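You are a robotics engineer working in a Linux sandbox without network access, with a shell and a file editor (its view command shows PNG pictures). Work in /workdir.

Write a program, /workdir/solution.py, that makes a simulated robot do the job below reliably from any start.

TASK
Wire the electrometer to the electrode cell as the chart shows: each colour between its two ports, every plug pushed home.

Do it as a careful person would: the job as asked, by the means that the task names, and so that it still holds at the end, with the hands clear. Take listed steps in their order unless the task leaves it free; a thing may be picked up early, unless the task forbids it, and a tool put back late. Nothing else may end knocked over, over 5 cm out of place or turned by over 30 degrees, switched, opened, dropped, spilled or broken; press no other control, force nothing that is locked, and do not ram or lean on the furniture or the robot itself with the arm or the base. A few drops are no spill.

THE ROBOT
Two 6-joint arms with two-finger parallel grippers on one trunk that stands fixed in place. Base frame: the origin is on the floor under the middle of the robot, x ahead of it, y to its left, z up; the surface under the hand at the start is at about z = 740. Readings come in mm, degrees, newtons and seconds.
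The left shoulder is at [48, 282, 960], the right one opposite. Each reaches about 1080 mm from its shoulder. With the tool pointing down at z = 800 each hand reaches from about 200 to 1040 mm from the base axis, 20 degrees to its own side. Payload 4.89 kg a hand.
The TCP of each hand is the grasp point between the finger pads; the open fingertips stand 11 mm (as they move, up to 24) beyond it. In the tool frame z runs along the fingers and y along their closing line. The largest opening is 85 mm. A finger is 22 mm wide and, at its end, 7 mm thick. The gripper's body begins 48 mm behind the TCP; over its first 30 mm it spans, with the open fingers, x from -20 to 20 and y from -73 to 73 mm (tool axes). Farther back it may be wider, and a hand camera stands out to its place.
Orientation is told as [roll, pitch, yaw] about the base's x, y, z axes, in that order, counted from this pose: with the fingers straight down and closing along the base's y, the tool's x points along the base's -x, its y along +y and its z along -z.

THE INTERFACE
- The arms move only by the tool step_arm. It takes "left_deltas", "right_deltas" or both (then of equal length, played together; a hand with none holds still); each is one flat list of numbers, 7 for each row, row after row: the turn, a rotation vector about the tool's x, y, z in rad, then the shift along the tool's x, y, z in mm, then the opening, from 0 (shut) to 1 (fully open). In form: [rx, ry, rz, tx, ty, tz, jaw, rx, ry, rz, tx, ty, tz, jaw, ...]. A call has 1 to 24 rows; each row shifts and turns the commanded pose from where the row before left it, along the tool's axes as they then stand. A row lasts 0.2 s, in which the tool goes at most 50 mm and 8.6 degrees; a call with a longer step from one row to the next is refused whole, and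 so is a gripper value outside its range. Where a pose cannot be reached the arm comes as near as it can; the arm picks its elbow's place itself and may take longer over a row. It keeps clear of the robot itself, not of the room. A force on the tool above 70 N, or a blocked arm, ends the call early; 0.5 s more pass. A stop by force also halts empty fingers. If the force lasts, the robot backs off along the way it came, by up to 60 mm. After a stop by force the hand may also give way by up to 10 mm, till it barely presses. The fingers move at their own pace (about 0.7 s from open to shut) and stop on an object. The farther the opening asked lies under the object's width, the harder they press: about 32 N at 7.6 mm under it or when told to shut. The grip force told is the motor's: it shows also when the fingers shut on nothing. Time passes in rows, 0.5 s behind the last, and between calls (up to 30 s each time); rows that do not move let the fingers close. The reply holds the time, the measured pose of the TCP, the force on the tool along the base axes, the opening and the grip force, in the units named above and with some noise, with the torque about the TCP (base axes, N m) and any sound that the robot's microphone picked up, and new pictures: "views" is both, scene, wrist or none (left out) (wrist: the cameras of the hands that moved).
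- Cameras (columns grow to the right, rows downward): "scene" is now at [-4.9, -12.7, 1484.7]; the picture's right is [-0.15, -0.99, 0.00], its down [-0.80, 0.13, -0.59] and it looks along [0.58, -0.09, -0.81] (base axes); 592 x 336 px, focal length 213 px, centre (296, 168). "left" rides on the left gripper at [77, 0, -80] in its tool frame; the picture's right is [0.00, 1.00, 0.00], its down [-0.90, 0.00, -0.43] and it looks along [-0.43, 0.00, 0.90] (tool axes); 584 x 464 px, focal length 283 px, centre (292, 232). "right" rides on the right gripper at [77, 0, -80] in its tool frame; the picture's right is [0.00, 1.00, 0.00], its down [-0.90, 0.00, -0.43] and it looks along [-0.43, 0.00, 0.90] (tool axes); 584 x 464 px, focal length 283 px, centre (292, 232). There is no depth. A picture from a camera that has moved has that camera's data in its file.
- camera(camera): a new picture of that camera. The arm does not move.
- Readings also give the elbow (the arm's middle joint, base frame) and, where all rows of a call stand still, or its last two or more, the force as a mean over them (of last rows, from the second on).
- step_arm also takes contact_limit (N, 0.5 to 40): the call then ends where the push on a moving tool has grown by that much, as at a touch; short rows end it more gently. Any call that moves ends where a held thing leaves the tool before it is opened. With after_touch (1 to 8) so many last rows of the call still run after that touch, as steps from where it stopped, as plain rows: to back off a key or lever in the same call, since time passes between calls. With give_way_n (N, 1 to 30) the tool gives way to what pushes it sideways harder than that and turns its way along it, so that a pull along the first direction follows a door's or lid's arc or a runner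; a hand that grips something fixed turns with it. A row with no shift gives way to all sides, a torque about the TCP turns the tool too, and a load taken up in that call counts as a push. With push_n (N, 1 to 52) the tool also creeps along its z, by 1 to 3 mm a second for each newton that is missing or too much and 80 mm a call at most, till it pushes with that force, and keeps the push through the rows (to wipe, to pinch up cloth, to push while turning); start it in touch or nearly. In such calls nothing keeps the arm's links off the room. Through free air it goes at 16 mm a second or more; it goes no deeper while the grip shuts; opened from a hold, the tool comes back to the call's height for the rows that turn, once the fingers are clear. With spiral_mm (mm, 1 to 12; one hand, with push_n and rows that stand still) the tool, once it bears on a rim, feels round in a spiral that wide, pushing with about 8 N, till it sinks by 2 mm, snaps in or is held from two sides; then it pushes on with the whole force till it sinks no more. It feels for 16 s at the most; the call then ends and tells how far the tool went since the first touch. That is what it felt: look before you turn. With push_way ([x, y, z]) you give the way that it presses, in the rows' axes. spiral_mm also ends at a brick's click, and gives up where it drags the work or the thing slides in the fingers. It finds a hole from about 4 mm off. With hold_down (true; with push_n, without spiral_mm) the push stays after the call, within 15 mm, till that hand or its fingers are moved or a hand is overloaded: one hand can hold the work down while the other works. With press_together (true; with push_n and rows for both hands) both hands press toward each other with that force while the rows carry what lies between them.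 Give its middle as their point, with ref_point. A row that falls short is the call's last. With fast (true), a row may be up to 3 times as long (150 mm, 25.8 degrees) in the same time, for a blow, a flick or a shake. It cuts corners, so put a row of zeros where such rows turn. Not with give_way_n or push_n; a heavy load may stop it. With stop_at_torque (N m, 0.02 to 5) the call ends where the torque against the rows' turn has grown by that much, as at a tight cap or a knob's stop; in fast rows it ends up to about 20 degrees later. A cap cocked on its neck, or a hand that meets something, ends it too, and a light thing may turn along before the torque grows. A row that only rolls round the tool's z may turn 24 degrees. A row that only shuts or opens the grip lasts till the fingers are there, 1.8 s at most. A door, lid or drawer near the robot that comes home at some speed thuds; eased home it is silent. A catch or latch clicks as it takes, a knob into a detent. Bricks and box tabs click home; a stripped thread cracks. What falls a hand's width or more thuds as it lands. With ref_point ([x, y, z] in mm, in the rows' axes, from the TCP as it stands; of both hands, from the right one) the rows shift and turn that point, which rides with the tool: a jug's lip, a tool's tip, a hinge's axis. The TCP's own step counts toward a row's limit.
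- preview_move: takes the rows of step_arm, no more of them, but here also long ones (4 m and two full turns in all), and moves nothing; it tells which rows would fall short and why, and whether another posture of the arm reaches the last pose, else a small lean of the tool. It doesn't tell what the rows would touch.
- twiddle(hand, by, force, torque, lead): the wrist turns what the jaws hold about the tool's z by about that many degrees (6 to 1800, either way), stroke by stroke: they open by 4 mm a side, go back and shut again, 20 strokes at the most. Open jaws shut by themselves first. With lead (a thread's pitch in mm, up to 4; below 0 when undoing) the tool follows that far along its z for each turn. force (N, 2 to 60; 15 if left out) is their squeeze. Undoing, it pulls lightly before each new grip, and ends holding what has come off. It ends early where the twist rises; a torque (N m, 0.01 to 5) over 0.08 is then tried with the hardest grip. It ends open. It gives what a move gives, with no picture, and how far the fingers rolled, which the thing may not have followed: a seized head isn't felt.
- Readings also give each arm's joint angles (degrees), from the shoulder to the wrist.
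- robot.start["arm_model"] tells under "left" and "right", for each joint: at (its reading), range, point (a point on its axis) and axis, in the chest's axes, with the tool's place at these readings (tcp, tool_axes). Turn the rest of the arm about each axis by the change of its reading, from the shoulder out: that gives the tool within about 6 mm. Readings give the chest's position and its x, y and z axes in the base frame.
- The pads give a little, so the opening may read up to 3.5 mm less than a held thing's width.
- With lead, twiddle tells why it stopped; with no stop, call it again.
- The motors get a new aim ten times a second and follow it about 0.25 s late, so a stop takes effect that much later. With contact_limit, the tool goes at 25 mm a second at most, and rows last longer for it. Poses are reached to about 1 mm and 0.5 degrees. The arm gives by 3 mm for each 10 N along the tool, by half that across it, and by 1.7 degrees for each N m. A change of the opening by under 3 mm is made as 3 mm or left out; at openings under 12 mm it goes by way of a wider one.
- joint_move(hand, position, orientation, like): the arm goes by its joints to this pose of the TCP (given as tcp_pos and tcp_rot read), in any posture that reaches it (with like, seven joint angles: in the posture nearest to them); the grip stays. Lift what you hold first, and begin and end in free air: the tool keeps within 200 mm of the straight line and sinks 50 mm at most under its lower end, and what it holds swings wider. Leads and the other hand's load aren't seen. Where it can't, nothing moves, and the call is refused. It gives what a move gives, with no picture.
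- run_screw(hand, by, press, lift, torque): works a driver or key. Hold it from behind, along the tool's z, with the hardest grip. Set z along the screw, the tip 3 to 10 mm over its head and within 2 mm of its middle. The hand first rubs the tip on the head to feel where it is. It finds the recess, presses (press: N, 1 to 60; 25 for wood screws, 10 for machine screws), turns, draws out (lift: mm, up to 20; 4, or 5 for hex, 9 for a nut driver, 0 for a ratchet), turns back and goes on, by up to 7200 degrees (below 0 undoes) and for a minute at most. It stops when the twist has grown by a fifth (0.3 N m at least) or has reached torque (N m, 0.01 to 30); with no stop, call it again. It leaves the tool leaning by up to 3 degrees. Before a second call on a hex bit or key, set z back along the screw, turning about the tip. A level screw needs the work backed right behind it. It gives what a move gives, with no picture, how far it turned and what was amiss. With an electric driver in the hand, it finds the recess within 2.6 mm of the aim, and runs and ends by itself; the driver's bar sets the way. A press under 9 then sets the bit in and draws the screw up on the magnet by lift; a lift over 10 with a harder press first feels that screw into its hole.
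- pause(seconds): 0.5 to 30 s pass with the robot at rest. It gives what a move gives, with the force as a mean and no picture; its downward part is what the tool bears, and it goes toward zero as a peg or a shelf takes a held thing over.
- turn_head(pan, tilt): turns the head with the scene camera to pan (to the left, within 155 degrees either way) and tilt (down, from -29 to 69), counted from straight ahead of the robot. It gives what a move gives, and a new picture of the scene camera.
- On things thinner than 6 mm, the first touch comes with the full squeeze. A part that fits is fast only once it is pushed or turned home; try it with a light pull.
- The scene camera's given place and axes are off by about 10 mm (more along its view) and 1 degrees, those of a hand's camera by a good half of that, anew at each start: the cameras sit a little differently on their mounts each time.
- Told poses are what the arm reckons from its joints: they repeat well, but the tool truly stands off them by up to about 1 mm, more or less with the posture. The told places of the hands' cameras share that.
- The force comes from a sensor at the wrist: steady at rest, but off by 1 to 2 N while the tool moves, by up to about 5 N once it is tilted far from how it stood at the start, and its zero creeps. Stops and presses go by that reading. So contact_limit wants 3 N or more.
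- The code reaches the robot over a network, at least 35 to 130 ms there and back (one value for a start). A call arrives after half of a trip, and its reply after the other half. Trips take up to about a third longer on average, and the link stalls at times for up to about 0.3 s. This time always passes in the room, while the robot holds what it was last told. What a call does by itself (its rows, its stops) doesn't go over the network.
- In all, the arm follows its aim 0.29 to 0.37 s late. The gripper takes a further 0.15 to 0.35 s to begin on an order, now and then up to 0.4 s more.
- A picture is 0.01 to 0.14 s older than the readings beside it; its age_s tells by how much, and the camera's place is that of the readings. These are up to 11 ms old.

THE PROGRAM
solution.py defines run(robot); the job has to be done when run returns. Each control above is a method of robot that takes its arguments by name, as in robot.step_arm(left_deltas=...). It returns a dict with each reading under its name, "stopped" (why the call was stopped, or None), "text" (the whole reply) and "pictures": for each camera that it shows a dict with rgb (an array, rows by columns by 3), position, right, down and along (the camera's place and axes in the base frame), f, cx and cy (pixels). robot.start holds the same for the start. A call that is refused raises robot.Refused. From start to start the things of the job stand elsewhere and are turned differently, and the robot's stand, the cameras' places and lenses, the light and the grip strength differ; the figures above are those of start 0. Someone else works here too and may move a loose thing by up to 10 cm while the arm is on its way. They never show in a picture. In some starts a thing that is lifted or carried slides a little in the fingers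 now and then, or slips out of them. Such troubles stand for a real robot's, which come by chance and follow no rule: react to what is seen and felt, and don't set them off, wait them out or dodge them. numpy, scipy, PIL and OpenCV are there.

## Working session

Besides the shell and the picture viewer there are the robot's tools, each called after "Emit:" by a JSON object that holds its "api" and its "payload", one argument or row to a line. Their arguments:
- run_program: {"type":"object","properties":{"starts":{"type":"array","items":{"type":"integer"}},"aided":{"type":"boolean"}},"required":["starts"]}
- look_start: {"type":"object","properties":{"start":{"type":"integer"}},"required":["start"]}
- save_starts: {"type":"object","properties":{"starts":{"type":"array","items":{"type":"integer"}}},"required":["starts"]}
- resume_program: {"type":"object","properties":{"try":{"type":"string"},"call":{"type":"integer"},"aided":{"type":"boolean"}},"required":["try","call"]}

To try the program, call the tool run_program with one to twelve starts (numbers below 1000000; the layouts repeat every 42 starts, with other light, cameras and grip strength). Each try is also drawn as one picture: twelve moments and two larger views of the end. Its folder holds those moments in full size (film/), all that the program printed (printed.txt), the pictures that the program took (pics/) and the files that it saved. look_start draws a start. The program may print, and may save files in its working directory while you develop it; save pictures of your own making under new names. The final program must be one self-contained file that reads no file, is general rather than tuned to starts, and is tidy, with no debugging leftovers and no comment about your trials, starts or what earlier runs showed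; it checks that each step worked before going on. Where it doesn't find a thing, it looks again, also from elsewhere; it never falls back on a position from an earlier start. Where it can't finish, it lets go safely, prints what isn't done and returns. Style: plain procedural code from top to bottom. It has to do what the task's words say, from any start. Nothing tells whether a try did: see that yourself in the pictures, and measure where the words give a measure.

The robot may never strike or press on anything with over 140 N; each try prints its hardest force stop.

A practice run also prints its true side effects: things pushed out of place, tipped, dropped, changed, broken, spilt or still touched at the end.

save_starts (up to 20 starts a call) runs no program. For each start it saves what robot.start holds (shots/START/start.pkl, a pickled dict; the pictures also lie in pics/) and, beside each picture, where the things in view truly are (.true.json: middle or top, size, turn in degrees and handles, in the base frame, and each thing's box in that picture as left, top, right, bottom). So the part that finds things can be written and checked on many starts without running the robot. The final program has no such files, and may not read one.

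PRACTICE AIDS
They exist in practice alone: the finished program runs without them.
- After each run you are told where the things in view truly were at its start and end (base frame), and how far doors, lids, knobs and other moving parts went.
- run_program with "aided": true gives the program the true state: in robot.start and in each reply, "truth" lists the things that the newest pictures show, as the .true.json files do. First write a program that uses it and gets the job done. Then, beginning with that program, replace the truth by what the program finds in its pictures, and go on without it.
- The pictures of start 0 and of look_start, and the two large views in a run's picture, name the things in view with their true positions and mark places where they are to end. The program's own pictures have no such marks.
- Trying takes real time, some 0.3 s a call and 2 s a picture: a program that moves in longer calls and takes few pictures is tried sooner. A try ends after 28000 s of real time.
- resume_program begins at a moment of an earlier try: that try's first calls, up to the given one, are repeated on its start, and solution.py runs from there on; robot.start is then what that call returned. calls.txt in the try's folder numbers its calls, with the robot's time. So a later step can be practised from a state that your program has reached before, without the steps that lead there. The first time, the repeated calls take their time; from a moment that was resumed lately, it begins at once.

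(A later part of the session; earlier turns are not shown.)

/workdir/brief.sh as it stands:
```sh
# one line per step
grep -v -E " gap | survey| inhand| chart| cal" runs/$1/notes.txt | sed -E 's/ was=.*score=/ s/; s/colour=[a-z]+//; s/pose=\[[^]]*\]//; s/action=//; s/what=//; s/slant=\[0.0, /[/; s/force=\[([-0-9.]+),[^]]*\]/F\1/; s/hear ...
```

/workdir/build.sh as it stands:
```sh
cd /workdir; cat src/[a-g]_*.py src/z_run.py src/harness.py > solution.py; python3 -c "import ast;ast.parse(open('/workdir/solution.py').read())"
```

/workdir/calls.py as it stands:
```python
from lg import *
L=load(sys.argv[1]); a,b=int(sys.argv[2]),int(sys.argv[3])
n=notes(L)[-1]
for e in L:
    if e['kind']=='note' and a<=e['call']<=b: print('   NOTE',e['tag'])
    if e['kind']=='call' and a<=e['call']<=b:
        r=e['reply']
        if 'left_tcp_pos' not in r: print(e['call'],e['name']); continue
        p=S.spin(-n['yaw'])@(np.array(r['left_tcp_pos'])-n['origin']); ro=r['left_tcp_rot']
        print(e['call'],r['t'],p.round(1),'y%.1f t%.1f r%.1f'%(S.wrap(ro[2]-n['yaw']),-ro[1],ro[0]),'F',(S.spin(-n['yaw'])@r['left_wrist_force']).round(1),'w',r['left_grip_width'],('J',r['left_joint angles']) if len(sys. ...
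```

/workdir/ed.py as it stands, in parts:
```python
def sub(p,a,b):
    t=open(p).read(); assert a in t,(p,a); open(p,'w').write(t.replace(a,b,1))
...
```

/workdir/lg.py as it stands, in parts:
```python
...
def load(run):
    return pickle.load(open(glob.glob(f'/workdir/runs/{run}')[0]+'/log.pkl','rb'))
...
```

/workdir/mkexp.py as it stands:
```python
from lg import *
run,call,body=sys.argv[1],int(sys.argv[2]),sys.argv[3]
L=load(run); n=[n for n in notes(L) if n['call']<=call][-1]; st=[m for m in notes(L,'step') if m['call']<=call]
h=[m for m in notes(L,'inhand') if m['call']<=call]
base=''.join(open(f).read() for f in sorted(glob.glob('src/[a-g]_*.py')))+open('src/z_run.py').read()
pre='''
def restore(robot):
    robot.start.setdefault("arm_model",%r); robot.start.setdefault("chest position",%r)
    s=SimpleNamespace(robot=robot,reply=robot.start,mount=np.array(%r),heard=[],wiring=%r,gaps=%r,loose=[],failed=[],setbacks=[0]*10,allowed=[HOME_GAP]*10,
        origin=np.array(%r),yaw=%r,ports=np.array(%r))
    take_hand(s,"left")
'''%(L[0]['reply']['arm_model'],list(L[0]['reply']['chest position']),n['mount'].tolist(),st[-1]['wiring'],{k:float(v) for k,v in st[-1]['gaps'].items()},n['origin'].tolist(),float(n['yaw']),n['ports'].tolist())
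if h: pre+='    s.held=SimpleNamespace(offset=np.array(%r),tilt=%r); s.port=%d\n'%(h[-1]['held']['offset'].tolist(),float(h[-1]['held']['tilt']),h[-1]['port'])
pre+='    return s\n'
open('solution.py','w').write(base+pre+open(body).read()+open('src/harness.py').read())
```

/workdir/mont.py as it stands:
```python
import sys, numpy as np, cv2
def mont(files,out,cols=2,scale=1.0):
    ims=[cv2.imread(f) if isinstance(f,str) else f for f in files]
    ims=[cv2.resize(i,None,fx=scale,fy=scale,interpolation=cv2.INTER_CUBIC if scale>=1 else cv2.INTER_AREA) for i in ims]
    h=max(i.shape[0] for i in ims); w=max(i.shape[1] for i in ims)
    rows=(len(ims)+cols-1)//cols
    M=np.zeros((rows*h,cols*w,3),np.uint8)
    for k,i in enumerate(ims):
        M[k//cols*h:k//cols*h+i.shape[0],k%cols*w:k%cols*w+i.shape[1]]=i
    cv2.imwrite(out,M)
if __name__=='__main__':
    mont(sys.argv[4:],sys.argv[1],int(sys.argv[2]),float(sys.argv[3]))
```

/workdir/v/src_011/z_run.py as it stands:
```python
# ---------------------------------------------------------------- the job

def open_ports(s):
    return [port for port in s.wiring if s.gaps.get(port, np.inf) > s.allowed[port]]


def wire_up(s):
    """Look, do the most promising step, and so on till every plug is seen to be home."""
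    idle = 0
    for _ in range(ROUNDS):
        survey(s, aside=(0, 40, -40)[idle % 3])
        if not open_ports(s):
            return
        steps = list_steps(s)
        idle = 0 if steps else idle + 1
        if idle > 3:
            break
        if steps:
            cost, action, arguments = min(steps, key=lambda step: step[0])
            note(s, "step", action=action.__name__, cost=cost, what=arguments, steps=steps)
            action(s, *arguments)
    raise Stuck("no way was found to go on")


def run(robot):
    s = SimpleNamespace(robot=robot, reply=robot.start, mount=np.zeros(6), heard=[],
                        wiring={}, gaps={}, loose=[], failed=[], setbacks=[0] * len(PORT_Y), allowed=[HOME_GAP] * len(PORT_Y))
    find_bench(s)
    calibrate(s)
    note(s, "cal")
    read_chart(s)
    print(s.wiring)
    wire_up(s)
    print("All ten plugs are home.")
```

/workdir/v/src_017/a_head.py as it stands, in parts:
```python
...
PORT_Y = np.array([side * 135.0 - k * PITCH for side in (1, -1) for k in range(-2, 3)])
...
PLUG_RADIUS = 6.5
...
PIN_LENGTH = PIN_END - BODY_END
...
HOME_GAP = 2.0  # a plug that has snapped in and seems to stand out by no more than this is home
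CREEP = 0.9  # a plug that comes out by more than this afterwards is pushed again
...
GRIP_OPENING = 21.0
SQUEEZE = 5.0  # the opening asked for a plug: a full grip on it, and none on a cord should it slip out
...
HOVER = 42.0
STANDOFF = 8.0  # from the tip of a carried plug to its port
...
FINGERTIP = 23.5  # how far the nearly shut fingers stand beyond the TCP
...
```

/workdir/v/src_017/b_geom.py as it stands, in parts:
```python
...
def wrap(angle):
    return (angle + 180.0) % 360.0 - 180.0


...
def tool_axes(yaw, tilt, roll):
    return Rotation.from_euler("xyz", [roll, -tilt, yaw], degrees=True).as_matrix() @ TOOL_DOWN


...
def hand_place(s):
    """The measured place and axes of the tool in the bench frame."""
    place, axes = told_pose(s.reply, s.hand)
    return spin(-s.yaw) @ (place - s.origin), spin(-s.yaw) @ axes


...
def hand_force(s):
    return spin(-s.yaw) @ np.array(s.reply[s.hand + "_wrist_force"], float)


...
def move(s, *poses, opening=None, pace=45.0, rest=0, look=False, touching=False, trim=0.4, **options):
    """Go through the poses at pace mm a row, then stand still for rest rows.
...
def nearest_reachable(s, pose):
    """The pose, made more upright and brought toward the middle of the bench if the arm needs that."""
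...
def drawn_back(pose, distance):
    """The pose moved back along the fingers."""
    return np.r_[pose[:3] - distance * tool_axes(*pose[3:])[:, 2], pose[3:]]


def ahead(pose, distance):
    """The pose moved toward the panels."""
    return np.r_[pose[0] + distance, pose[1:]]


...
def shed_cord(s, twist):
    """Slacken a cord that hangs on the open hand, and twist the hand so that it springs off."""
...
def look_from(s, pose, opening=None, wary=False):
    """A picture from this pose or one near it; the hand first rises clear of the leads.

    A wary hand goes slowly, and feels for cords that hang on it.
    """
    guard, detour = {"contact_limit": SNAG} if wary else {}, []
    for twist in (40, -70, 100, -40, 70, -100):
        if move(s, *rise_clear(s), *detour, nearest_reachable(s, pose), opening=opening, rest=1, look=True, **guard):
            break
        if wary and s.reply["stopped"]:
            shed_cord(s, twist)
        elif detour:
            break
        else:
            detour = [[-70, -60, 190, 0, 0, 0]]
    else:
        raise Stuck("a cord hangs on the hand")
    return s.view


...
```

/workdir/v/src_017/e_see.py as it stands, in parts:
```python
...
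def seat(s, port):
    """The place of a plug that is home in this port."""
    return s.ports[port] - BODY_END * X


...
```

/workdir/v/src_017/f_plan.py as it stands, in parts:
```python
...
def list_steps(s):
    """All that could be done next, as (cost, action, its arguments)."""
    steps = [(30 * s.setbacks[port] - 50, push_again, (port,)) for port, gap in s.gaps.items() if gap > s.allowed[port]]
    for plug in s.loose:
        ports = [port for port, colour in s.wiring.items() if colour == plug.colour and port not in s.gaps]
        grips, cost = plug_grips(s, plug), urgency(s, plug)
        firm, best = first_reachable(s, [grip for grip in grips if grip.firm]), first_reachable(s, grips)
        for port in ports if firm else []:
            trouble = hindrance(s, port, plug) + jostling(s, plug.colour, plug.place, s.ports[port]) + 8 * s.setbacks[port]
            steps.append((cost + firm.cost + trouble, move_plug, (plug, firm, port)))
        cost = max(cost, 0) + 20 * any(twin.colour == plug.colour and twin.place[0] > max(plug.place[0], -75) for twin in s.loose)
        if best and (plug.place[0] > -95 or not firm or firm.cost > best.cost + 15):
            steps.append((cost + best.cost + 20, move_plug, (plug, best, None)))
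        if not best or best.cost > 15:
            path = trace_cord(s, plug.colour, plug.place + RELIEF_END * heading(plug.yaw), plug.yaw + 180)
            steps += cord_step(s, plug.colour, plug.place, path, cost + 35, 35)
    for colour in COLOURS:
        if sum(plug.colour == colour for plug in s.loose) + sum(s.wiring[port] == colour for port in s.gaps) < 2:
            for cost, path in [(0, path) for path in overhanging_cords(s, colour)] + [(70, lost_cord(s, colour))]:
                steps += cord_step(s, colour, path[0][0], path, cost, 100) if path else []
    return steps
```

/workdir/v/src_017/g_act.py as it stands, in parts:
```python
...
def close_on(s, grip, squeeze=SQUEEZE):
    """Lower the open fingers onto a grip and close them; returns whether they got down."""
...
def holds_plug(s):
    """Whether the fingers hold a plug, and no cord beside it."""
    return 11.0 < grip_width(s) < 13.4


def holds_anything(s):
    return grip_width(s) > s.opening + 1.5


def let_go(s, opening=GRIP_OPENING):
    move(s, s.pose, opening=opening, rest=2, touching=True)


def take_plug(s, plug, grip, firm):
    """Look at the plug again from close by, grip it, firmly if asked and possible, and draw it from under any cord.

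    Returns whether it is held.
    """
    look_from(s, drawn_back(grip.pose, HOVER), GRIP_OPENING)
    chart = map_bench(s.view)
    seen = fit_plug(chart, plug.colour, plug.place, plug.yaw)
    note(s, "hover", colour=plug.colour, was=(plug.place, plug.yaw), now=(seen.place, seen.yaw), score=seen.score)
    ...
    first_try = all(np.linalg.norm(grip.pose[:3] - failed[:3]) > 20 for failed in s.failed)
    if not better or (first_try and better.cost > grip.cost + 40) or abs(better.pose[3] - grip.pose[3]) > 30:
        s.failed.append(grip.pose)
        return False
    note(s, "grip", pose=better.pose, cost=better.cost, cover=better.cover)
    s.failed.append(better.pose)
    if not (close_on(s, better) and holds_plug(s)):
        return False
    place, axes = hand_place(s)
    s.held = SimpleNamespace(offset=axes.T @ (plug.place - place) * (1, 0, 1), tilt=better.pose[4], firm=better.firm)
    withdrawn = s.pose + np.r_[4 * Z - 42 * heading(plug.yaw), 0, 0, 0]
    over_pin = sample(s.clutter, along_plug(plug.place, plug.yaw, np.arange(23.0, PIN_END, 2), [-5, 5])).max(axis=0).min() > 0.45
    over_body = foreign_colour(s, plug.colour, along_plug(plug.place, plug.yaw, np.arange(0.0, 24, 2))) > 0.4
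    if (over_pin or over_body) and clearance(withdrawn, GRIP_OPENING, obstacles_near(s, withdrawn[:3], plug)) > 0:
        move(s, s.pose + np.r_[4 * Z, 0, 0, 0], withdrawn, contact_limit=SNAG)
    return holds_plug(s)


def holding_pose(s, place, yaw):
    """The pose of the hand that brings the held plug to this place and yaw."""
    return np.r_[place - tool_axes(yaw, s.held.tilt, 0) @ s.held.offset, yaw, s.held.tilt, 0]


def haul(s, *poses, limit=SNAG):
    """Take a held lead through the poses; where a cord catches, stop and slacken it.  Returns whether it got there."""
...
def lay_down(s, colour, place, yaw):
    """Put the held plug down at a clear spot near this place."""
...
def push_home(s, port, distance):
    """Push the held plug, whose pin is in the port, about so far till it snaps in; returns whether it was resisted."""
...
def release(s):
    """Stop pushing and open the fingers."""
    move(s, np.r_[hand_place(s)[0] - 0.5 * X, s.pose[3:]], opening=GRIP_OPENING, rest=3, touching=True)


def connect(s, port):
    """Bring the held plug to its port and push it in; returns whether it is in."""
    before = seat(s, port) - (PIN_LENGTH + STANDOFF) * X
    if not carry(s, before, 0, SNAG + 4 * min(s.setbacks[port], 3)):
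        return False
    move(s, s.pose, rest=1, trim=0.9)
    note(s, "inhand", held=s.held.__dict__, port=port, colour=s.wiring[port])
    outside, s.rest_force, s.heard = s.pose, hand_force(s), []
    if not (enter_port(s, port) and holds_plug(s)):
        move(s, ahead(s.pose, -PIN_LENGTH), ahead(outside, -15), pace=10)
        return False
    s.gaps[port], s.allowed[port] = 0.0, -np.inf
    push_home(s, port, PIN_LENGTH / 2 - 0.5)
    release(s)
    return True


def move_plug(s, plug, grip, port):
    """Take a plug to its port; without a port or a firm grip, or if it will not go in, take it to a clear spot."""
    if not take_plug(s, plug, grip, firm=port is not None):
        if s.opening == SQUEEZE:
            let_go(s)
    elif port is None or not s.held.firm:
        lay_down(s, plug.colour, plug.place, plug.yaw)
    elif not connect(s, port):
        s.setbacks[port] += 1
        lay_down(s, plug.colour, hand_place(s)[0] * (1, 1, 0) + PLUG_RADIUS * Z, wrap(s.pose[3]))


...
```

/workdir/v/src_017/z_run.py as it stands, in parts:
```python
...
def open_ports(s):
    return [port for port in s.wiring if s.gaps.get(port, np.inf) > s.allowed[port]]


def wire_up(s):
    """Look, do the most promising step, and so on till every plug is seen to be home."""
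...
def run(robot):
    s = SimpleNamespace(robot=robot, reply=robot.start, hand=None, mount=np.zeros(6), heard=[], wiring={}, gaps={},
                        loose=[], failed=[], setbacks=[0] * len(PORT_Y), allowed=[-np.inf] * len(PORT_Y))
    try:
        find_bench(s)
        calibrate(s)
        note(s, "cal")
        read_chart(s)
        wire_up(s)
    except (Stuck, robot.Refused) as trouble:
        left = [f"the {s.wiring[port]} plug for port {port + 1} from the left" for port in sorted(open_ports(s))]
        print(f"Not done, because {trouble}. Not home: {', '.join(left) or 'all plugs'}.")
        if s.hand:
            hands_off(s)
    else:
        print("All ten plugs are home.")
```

```bash
cd /workdir && python3 calls.py 017_start8 118 126 | cut -c1-260; python3 calls.py 017_start8 268 274 | cut -c1-260;  python3 calls.py 017_start11 252 256 | cut -c1-260; python3 - <<'E'
from lg import *
L=load('017_start8')
for e in L:
    if e['kind']=='call' and e['call'] in (121,271): print(e['reply']['text'][:700]); print(e['reply']['stopped'])
E
```

```text
118 513.6 [ -58.4 -175.2  249.4] y-0.3 t-10.2 r0.0 F [ 0.4  0.5 -0.1] w 21.6  
   NOTE survey
   NOTE gap
   NOTE gap
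   NOTE gap
   NOTE gap
   NOTE gap
   NOTE gap
   NOTE step
119 519.1 [-113.7  -50.2   66. ] y93.6 t-0.0 r-5.1 F [-0.3 -0.1  0.4] w 21.6  
   NOTE hover
   NOTE grip
120 522.7 [-107.6  -35.6   36.2] y94.1 t-0.0 r-0.4 F [ 2.5 -0.8  3.7] w 21.6  ['stopped in row 10 (left hand): the force on the tool changed']
121 523.9 [-109.   -35.4   50.5] y94.1 t0.2 r0.1 F [0.4 0.4 0. ] w 20.8  ['stopped in row 1 (left hand): the held thing left the tool; ']
   NOTE shed
122 526.4 [-84.5 -11.   65.3] y94.1 t0.2 r0.1 F [-0.5  0.1 -0.3] w 20.8  
123 528.4 [-84.2 -10.9  65. ] y134.2 t-0.1 r-0.1 F [0.4 0.  0.1] w 20.8  
124 531.4 [-84.1 -10.8  65.2] y54.2 t-0.1 r-0.2 F [ 0.4 -0.6 -0.4] w 20.8  
125 542.7 [ -57.6 -175.   250.2] y0.2 t-9.8 r0.1 F [-0.2  0.4 -0.4] w 20.8  
   NOTE survey
126 557.7 [-58.1 176.3 249.5] y-0.2 t-10.1 r-0.2 F [ 0.6 -0.1  0. ] w 20.8  
   NOTE survey
   NOTE gap
   NOTE gap
   NOTE gap
   NOTE gap
   NOTE gap
   NOTE gap
   NOTE step
268 1297.0 [-149.7 -183.8   36.5] y88.0 t0.1 r-0.1 F [3.  2.6 0.5] w 12.7  
269 1298.3 [-150.3 -184.7   28. ] y88.0 t0.1 r0.0 F [1.8 2.2 1.2] w 12.7  
270 1300.1 [-150.3 -185.7   27.5] y88.0 t0.1 r0.0 F [-0.1 -0.   0. ] w 20.8  
271 1307.1 [-109.1 -181.1  161.3] y49.0 t-3.9 r0.0 F [-0.1 -0.5  0. ] w 20.8  ['stopped in row 8 (left hand): the force on the tool changed ']
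   NOTE shed
272 1309.5 [-115.5 -215.9  162.1] y49.8 t-0.4 r0.0 F [ 0.2  0.4 -0.1] w 20.8  
273 1311.5 [-114.5 -216.3  161.1] y89.7 t-0.4 r0.0 F [ 0.4 -0.3 -0.3] w 20.8  
274 1314.4 [-113.9 -216.   161.7] y9.3 t-0.2 r0.1 F [-0.4  0.1 -0.1] w 20.8  
252 1177.9 [-27.2 -49.   64.1] y-0.3 t8.2 r0.0 F [-1.7 -1.6  4.1] w 20.4  ['stopped in row 8 (left hand): the force on the tool changed ']
253 1179.5 [-27.5 -49.   63.2] y0.2 t8.2 r-0.2 F [-0.7 -2.1  2.4] w 22.0  
254 1180.7 [-30.1 -48.6  78.4] y0.2 t8.3 r-0.1 F [ 0.1 -0.4 -0.8] w 11.6  ['stopped in row 1 (left hand): the held thing left the tool; ']
   NOTE shed
255 1184.1 [-70.1 -78.3  65.3] y0.2 t0.2 r0.0 F [ 0.1 -0.6 -0.1] w 20.8  
256 1186.1 [-70.1 -78.3  65.3] y40.3 t-0.0 r0.2 F [ 0.3 -0.4  0.2] w 20.8  
t: 523.9
left_tcp_pos: [612.5, 4.7, 791.0]
left_tcp_rot: [0.1, -0.2, 49.1]
left_wrist_force: [0.5, 0.0, 0.0]
left_ft_torque: [0.0, 0.07, -0.03]
left_grip_width: 20.8
left_grasp_force: 0.0
left_joint angles: [25.8, 40.5, 0.0, 89.1, 129.6, 90.2, 74.9]
left_elbow: [305.9, 292.9, 1283.0]
right_tcp_pos: [399.3, -462.0, 1099.6]
right_tcp_rot: [0.1, -0.1, 0.1]
right_wrist_force: [0.0, 0.3, -0.7]
right_ft_torque: [-0.05, 0.0, 0.01]
right_grip_width: 85.2
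right_grasp_force: 0.1
right_joint angles: [-30.2, -24.7, 0.0, 115.4, 90.7, 89.9, -30.3]
right_elbow: [-90.0, -324.9, 1345.9]
left joints allow a turn about the tool's z of: [250.0, -100.0]
chest position: [0.0, -0.1, 960.1]
chest axes: [[1.0, 0.0, 
stopped in row 1 (left hand): the held thing left the tool; the commanded pose is now the measured one
t: 1307.1
left_tcp_pos: [509.4, -98.2, 901.8]
left_tcp_rot: [0.0, 3.9, 4.0]
left_wrist_force: [-0.4, -0.3, 0.0]
left_ft_torque: [0.02, -0.06, 0.0]
left_grip_width: 20.8
left_grasp_force: 0.0
left_joint angles: [36.9, 32.7, 0.0, 82.9, 112.6, 87.4, 40.8]
left_elbow: [238.9, 277.2, 1318.1]
right_tcp_pos: [399.4, -461.7, 1099.7]
right_tcp_rot: [0.1, -0.1, 0.1]
right_wrist_force: [-0.2, 1.1, 0.0]
right_ft_torque: [-0.17, -0.04, -0.01]
right_grip_width: 85.2
right_grasp_force: 0.0
right_joint angles: [-30.2, -24.7, 0.0, 115.4, 90.7, 89.9, -30.3]
right_elbow: [-90.0, -324.9, 1345.9]
left joints allow a turn about the tool's z of: [210.0, -130.0]
chest position: [-0.1, -0.1, 960.1]
chest axes: [[1.0
stopped in row 8 (left hand): the force on the tool changed by as much as was asked; the commanded pose now lies on the row's line, as far along as the tool got
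```

```bash
cd /workdir && cat ed.py && cat > e1.py <<'E'
from ed import *
sub(G,'''        if wary and s.reply["stopped"]:
            shed_cord(s, twist)
        elif detour:
            break
        else:
            detour = [[-70, -60, 190, 0, 0, 0]]
''','''        if "force" in (s.reply["stopped"] or ""):
            shed_cord(s, twist)
        elif not s.reply["stopped"]:
            if detour:
                break
            detour = [[-70, -60, 190, 0, 0, 0]]
''')
t=open(A).read()
i=t.index('def move_plug')
t=t[:i]+'''def deliver(s, port):
    """Connect the held plug, or lay it down again if it will not go in."""
    if not connect(s, port):
        s.setbacks[port] += 1
        lay_down(s, s.wiring[port], hand_place(s)[0] * (1, 1, 0) + PLUG_RADIUS * Z, wrap(s.pose[3]))


def move_plug(s, plug, grip, port):
    """Take a plug to its port; without a port or a firm grip, take it to a clear spot."""
    if not take_plug(s, plug, grip, firm=port is not None):
        if s.opening == SQUEEZE:
            let_go(s)
    elif port is None or not s.held.firm:
        lay_down(s, plug.colour, plug.place, plug.yaw)
    else:
        deliver(s, port)


def draw_out(s, port):
    """Draw the gripped plug out of its port, and dip its nose so that a cord that hangs on its pin falls off."""
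    note_grip(s, seat(s, port) - s.gaps.pop(port) * X, s.pose[4], True)
    move(s, ahead(s.pose, -PIN_LENGTH - STANDOFF), pace=6, touching=True, contact_limit=30)
    high = holding_pose(s, np.array([-90, PORT_Y[port], 80]), 0)
    dipped = nearest_reachable(s, high - (0, 0, 0, 0, 50, 0))
    haul(s, high, dipped, ahead(dipped, -30), ahead(high, -30))


def push_again(s, port):
    """Take hold of a plug that stands out of its port or has not snapped in, and push it home.

    If two pushes have not helped, the plug is connected anew.  One that has snapped in and
    goes no deeper is home, though cords that lie across it may make it seem to stand out a little.
    """
    gap, pushes = s.gaps[port], s.pushes[port]
    s.pushes[port] += 1
    nearly_home = np.isfinite(s.allowed[port]) and gap < HOME_GAP + 0.5 * min(pushes + 1, 3)
    pose = np.r_[seat(s, port) - (gap + (6, 11, 1)[pushes % 3]) * X + (5 - FINGERTIP) * tool_axes(0, 8, 0)[:, 2], 0, 8, 0]
    look_from(s, drawn_back(pose, HOVER), GRIP_OPENING)
    s.rest_force, s.heard = hand_force(s), []
    down = close_on(s, SimpleNamespace(pose=pose, opening=GRIP_OPENING))
    gripped = down and holds_plug(s)
    if gripped and pushes >= 2 and not nearly_home:
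        draw_out(s, port)
        deliver(s, port)
        return
    if down and not holds_anything(s):
        del s.gaps[port]
    elif (push_home(s, port, gap) if gripped else pushes >= 2) and nearly_home and not s.heard:
        s.allowed[port] = max(gap + CREEP, HOME_GAP)
    release(s)


'''
open(A,'w').write(t)
sub(A,'''    place, axes = hand_place(s)
    s.held = SimpleNamespace(offset=axes.T @ (plug.place - place) * (1, 0, 1), tilt=better.pose[4], firm=better.firm)
''','''    note_grip(s, plug.place, better.pose[4], better.firm)
''')
sub(A,'''def take_plug(''','''def note_grip(s, place, tilt, firm):
    """Keep in mind how the fingers hold the plug that lies at this place."""
    hand, axes = hand_place(s)
    s.held = SimpleNamespace(offset=axes.T @ (place - hand) * (1, 0, 1), tilt=tilt, firm=firm)


def take_plug(''')
sub(A,'s.gaps[port], s.allowed[port] = 0.0, -np.inf','s.gaps[port], s.allowed[port], s.pushes[port] = 0.0, -np.inf, 0')
sub(F,'''    steps = [(30 * s.setbacks[port] - 50, push_again, (port,)) for port, gap in s.gaps.items() if gap > s.allowed[port]]
''','''    steps = [(30 * s.pushes[port] - 50, push_again, (port,)) for port, gap in s.gaps.items()
             if gap > s.allowed[port] and s.pushes[port] < 7]
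''')
sub(R,"loose=[], failed=[], setbacks=[0] * len(PORT_Y), allowed=[-np.inf] * len(PORT_Y))","loose=[], failed=[], setbacks=[0] * len(PORT_Y), allowed={}, pushes={})")
sub(R,"if s.gaps.get(port, np.inf) > s.allowed[port]]","if port not in s.gaps or s.gaps[port] > s.allowed[port]]")
E
python3 e1.py && sed -i 's/note_grip/record_grip/g' src/g_act.py && sed -i 's/allowed=\[HOME_GAP\]\*10,/allowed={k:HOME_GAP for k in range(10)},pushes={k:0 for k in range(10)},/' mkexp.py && python3 calls.py 017_start11 186 191 | grep -v NOTE | cut -c1-200
```

```text
def sub(p,a,b):
    t=open(p).read(); assert a in t,(p,a); open(p,'w').write(t.replace(a,b,1))
def between(p,a,b,new):
    t=open(p).read(); i=t.index(a); j=t.index(b,i) if b else len(t); open(p,'w').write(t[:i]+new+t[j:])
H='src/a_head.py'; G='src/b_geom.py'; C='src/c_find.py'; D='src/d_chart.py'; E='src/e_see.py'; F='src/f_plan.py'; A='src/g_act.py'; R='src/z_run.py'
186 874.5 [-24.7 -92.7  56.1] y-0.1 t7.1 r0.2 F [-22.6  -1.5   2.6] w 12.8  
187 876.1 [-25.1 -93.3  55.6] y-0.1 t7.8 r0.2 F [-0.1 -0.  -0.8] w 21.6  
188 885.8 [ -58.6 -176.5  249.2] y-0.1 t-9.7 r0.2 F [ 0.4 -0.6  0.3] w 21.6  
189 900.9 [-58.7 174.6 250. ] y-0.1 t-9.7 r0.1 F [ 0.6 -0.9  0.1] w 21.6  
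190 903.5 [  5.4 -49.6 149.5] y0.0 t-0.1 r0.3 F [ 1.  -0.3  0.2] w 21.6  
191 905.1 [  4.3 -91.8 150.1] y0.0 t-0.0 r0.3 F [0.1 0.2 0.1] w 21.6  
```

```bash
cd /workdir && cat > body1.py <<'E'

def run(robot):
    s=restore(robot)
    s.allowed[6]=-np.inf; s.pushes[6]=2
    s.failed=[np.zeros(6)]
    global ROUNDS
    ROUNDS=8
    try:
        wire_up(s)
        print('done')
    except Stuck as e: print('stuck',e,s.gaps)
E
python3 mkexp.py 017_start11 191 body1.py && python3 -c "import solution"
```

```text
(no output)
```

Emit:
{"api": "resume_program", "payload": {
  "try": "017_start11",
  "call": 191,
  "aided": true
}}

```text
start 11: the program ran to its end; ended at 1266 s after 84 calls; force stops 0; side effects: rw red lead a is still touched; picture: runs/018_start11/film.png
truly, at the start (base frame, mm): red test lead middle [633.0, 242.0, 743.0]; red plug middle [547.0, 105.0, 746.0], turned -49.0 degrees; red plug middle [519.0, 127.0, 746.0], turned 152.0 degrees; white test lead middle [445.0, -143.0, 744.0]; white plug middle [566.0, -35.0, 746.0], turned 114.0 degrees; white plug middle [585.0, -65.0, 746.0], turned -26.0 degrees; blue test lead middle [641.0, 159.0, 743.0]; blue plug middle [739.0, 287.0, 746.0], turned 115.0 degrees; blue plug middle [765.0, 263.0, 746.0], turned -31.0 degrees; green test lead middle [459.0, -127.0, 743.0]; green plug middle [473.0, 35.0, 746.0], turned 162.0 degrees; green plug middle [507.0, 25.0, 746.0], turned -18.0 degrees; yellow test lead middle [758.0, 129.0, 743.0]; yellow plug middle [653.0, 4.0, 746.0], turned 130.0 degrees; yellow plug middle [633.0, 34.0, 746.0], turned 127.0 degrees
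truly, at the end (base frame, mm): red test lead middle [585.0, 94.0, 752.0]; red plug middle [463.0, 25.0, 746.0], turned -71.0 degrees; red plug middle [761.0, 87.0, 778.0], turned -131.0 degrees; white test lead middle [547.0, -46.0, 773.0]; white plug middle [479.0, -195.0, 778.0], turned 44.0 degrees; white plug middle [700.0, 26.0, 778.0], turned -134.0 degrees; blue test lead middle [586.0, 48.0, 759.0]; blue plug middle [731.0, 57.0, 778.0], turned 43.0 degrees; blue plug middle [601.0, -73.0, 778.0], turned 24.0 degrees; green test lead middle [607.0, 11.0, 771.0]; green plug middle [571.0, -104.0, 778.0], turned -135.0 degrees; yellow test lead middle [590.0, 8.0, 764.0]; yellow plug middle [540.0, -134.0, 778.0], turned 45.0 degrees; yellow plug middle [670.0, -4.0, 778.0], turned 45.0 degrees
stuck no way was found to go on {2: np.float64(0.1846661029735035), 1: np.float64(0.12721128338146315), 0: np.float64(-0.027204441830285475), 9: np.float64(-0.45847776118182004), 5: np.float64(0.44953944585687644), 3: np.float64(-0.394299729887722), 7: np.float64(0.682335073755441), 4: np.float64(0.2794952924067271), 6: np.float64(0.2823198585338762)}
real 869 cpu 21
```

```bash
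cd /workdir; sh brief.sh 018_start11 420; python3 calls.py 018_start11 0 90 | grep -v NOTE | grep -E "\[.(stopped|heard)" | cut -c1-220
```

```text
4 t931 push_again cost=-50 (5) |
13 t971 push_again cost=-20 (5) |
21 t1010 push_again cost=10 (6) | press F-5.7 | press F-4.4 | push gap=2.31 F-22.5 () |
38 t1071 push_again cost=-50 (6) |
46 t1109 push_again cost=-20 (6) | push gap=2.59 F-21.4 () |
55 t1149 push_again cost=10 (6) |
62 t1186 push_again cost=40 (6) | press F-3.4 | press F-3.5 | push gap=0.26 F-13.9 (snap) | push gap=-0.16 F-23.1 (snap) |
78 t1245 move_plug c44 (red@[-172, -3]/-125 grip(c15 t0 r0 l4) None) | hover s0.84 | grip c15 cv2.20 | lay spot=[-180.0, -75.0, 6.5] turn=-90.00 |

6 936.4 [-28.3 -48.9  66.6] y0.0 t8.1 r0.1 F [-2.6  1.2  3.9] w 21.2  ['stopped in row 8 (left hand): the force on the tool changed ']
8 939.3 [-31.5 -48.5  81.7] y0.0 t8.0 r-0.1 F [-0.1 -0.5 -0.5] w 20.8  ['stopped in row 1 (left hand): the held thing left the tool; ']
73 1213.6 [-24.9 -92.6  56.3] y-0.2 t7.3 r0.0 F [-13.7  -2.    3. ] w 12.8  ['heard: snap']
```

```bash
cd /workdir && grep -E "step|inhand" runs/018_start11/notes.txt | cut -c1-100; sh brief.sh 017_start11 150 | grep -v push_again | tail -4; python3 calls.py 018_start11 21 37 | grep -v NOTE | cut -c1-150;  python3 calls.py 018_start11 62 74 | grep -v NOTE | cut -c1-150; cat pv.py
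```

```text
4 t931 step action=push_again cost=-50 what=(5)
13 t971 step action=push_again cost=-20 what=(5)
21 t1010 step action=push_again cost=10 what=(6)
29 t1033 inhand port=6 colour=green
38 t1071 step action=push_again cost=-50 what=(6)
46 t1109 step action=push_again cost=-20 what=(6)
55 t1149 step action=push_again cost=10 what=(6)
62 t1186 step action=push_again cost=40 what=(6)
70 t1209 inhand port=6 colour=green
78 t1245 step action=move_plug cost=44.35 what=(red@[-172, -3]/-125 grip(c15 t0 r0 l4) None)
261 t1219 move_plug c83 (red@[-173, 0]/-123 grip(c71 t8 r0 l0) 8) | hover s0.88 | grip c70 cv4.71 | press F-19.2 | press F-15.2 | press F-12.4 | press
281 t1288 move_plug c33 (red@[-26, -171]/-58 grip(c13 t0 r25 l0) None) | hover s0.96 | grip c21 cv0.88 | lay spot=[-170.0, -75.0, 6.5] turn=-57.91 |
290 t1342 move_plug c2 (red@[-186, -118]/-90 grip(c1 t8 r0 l0) 8) | hover s0.95 | grip c0 cv4.71 | press F-4.2 | press F-3.0 | push gap=2.22 F-19.9 ()

21 1009.6 [  5.  -92.3 150.7] y0.0 t-0.1 r0.1 F [ 0.1 -0.1  0. ] w 20.8  
22 1011.8 [-29.2 -92.2  98.6] y0.0 t7.9 r-0.1 F [ 0.4 -0.4 -0.1] w 20.8  
23 1014.5 [-23.3 -91.9  56.5] y0.0 t7.9 r-0.1 F [-0.5 -0.8  0.9] w 20.8  
24 1016.5 [-23.5 -92.4  56.5] y-0.2 t8.0 r0.1 F [-0.6 -0.8 -0.7] w 12.8  
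25 1018.4 [-49.3 -92.   55.4] y-0.2 t8.1 r0.1 F [ 0.3 -0.3 -0.4] w 12.8  
26 1025.7 [-123.   -91.6   97.6] y0.0 t7.9 r-0.2 F [ 0.  -0.4 -0.6] w 12.8  
27 1031.4 [-46.2 -92.2  56.8] y-0.1 t8.2 r0.2 F [0.3 0.1 0. ] w 12.8  
28 1032.6 [-46.2 -92.2  56.7] y-0.1 t8.2 r0.2 F [ 0.1  0.5 -0.2] w 12.8  
29 camera
30 1034.5 [-32.2 -92.4  56.1] y-0.1 t7.7 r-0.3 F [-5.7 -1.3  1.2] w 12.8  
31 1035.7 [-28.8 -92.5  56.2] y-0.2 t7.7 r-0.3 F [-4.3 -1.6  0.3] w 12.8  
32 1037.1 [-22.  -92.4  55.3] y-0.1 t6.6 r-0.3 F [-22.4  -0.9   3.4] w 12.8  
33 1038.7 [-22.  -91.9  54.9] y-0.1 t8.0 r-0.2 F [ 0.1  0.2 -0.6] w 21.2  
34 1048.5 [ -57.6 -174.   250. ] y-0.2 t-10.2 r-0.3 F [ 0.4 -0.4 -0.2] w 21.6  
35 1063.5 [-57.1 175.7 249.3] y-0.2 t-9.9 r0.0 F [ 0.9 -0.6  0.4] w 21.6  
36 1066.8 [   5.6 -134.7  150.3] y-0.1 t-0.2 r-0.3 F [ 0.5 -0.1  0. ] w 21.6  
37 1069.0 [  5.1  49.6 150.1] y-0.1 t0.1 r0.0 F [ 0.3 -0.7  0. ] w 21.6  
62 1185.9 [  4.8 -91.3 150. ] y-0.1 t-0.0 r0.2 F [ 0.5 -0.1 -0.6] w 21.6  
63 1188.4 [-37.  -91.8  98.4] y-0.1 t8.1 r0.0 F [ 0.4 -0.8  0.4] w 21.2  
64 1191.1 [-30.1 -91.6  56.5] y-0.1 t8.0 r0.1 F [-0.4 -0.5  0. ] w 21.6  
65 1193.1 [-30.3 -92.1  55.9] y-0.2 t8.0 r-0.1 F [-0.4 -1.5  0. ] w 12.8  
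66 1195.0 [-56.  -91.8  55.7] y-0.1 t8.0 r0.0 F [-0.2 -1.2 -0.2] w 12.8  
67 1202.2 [-128.   -91.9   98. ] y-0.1 t7.9 r0.0 F [-0.1 -0.1 -0.9] w 12.8  
68 1207.9 [-50.4 -92.   55.4] y-0.1 t7.9 r0.0 F [ 0.  -0.8  0. ] w 12.8  
69 1209.1 [-50.4 -92.   55.2] y-0.1 t7.9 r0.0 F [ 0.2 -0.2  0. ] w 12.8  
70 camera
71 1211.0 [-38.  -92.3  55.9] y-0.3 t7.7 r-0.1 F [-3.2 -2.5  0. ] w 12.8  
72 1212.2 [-33.8 -92.4  56.1] y-0.2 t7.8 r0.0 F [-3.3 -1.9  0.6] w 12.8  
73 1213.6 [-24.9 -92.6  56.3] y-0.2 t7.3 r0.0 F [-13.7  -2.    3. ] w 12.8  ['heard: snap']
74 1214.7 [-24.4 -92.7  56. ] y-0.1 t7.0 r0.1 F [-22.9  -0.9   4.9] w 12.8  
from lg import *
# pv.py RUN call,call,... : the pictures of these calls
L=load(sys.argv[1]); want=[int(x) for x in sys.argv[2].split(',')]; sc=float(sys.argv[3]) if len(sys.argv)>3 else 1
ims=[]
for i,e in enumerate(L):
    if e['kind']=='call' and e['call'] in want and e['reply'].get('pictures'):
        for k in e['reply']['pictures']:
            im=bgr(pic(L,i,k)['rgb']); im=cv2.resize(im,None,fx=sc,fy=sc,interpolation=cv2.INTER_AREA); cv2.putText(im,str(e['call']),(4,14),0,.5,(0,255,255),1); ims.append(im)
mont(ims,'v/a.png',3,1)
```

```bash
cd /workdir && python3 pv.py 018_start11 21,22,29,62,63,70 0.9; sh brief.sh 017_start11 600 | grep -v push_again | tail -2; grep -E "^(29[0-9]|30[0-9]) " runs/017_start11/notes.txt | grep -v " gap " | cut -c1-150
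```

```text
290 t1342 move_plug c2 (red@[-186, -118]/-90 grip(c1 t8 r0 l0) 8) | hover s0.95 | grip c0 cv4.71 | press F-4.2 | press F-3.0 | push gap=2.22 F-19.9 () | push gap=-3.15 F-11.3 (snap) | push gap=-3.29 F-19.4 (snap) |

290 t1342 step action=move_plug cost=2.93 what=(red@[-186, -118]/-90 grip(c1 t8 r0 l0) 8)
291 t1347 hover colour=red was=([-185.7, -118.4, 6.5] -90.09) now=([-185.8, -118.7, 6.5] -89.96) score=0.95
291 t1347 grip pose=[-185.8, -110.1, 25.1, -90.0, 8.0, 0.0] cost=0.86 cover=4.71
296 t1363 inhand port=8 colour=red
297 t1365 press force=[-4.2, -1.7, 0.7] pose=[-37.3, -178.0, 57.1, -0.0, 8.0, 0.0]
298 t1366 press force=[-3.0, -1.6, 0.6] pose=[-33.8, -178.0, 57.1, -0.0, 8.0, 0.0]
299 t1368 push gap=2.22 force=[-19.9, -1.2, 4.5] heard=()
300 t1369 push gap=-3.15 force=[-11.3, -1.0, 0.2] heard=(heard: snap)
301 t1370 push gap=-3.29 force=[-19.4, -0.5, 2.4] heard=(heard: snap)
303 t1380 survey
304 t1396 survey
305 t1398 step action=push_again cost=100 what=(5)
309 t1415 survey
```

View /workdir/v/a.png

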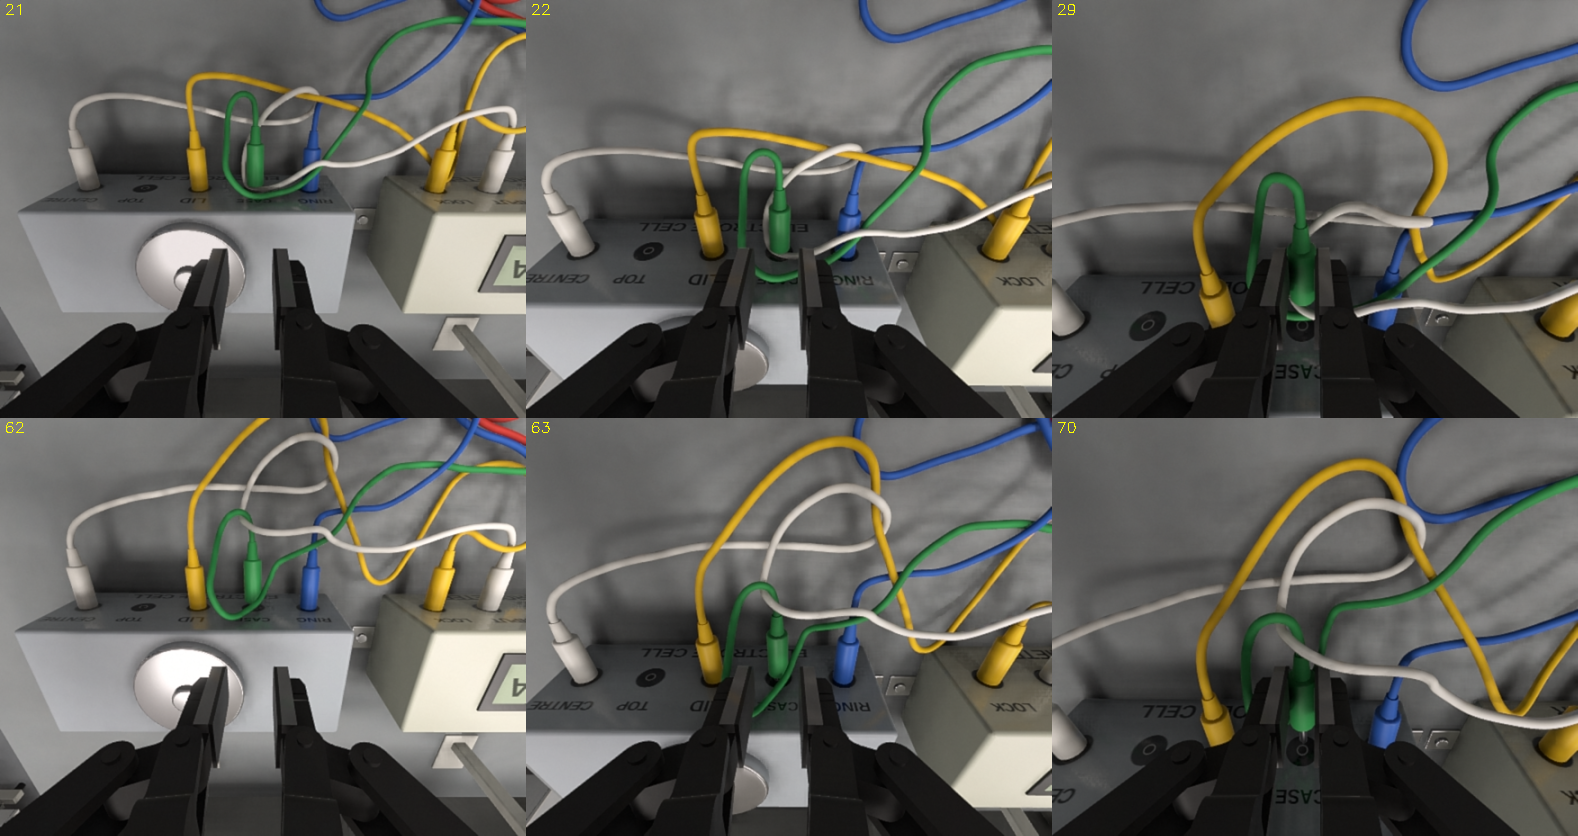

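```bash
cd /workdir && sh build.sh && python3 -c "import solution"
```

```text
(no output)
```

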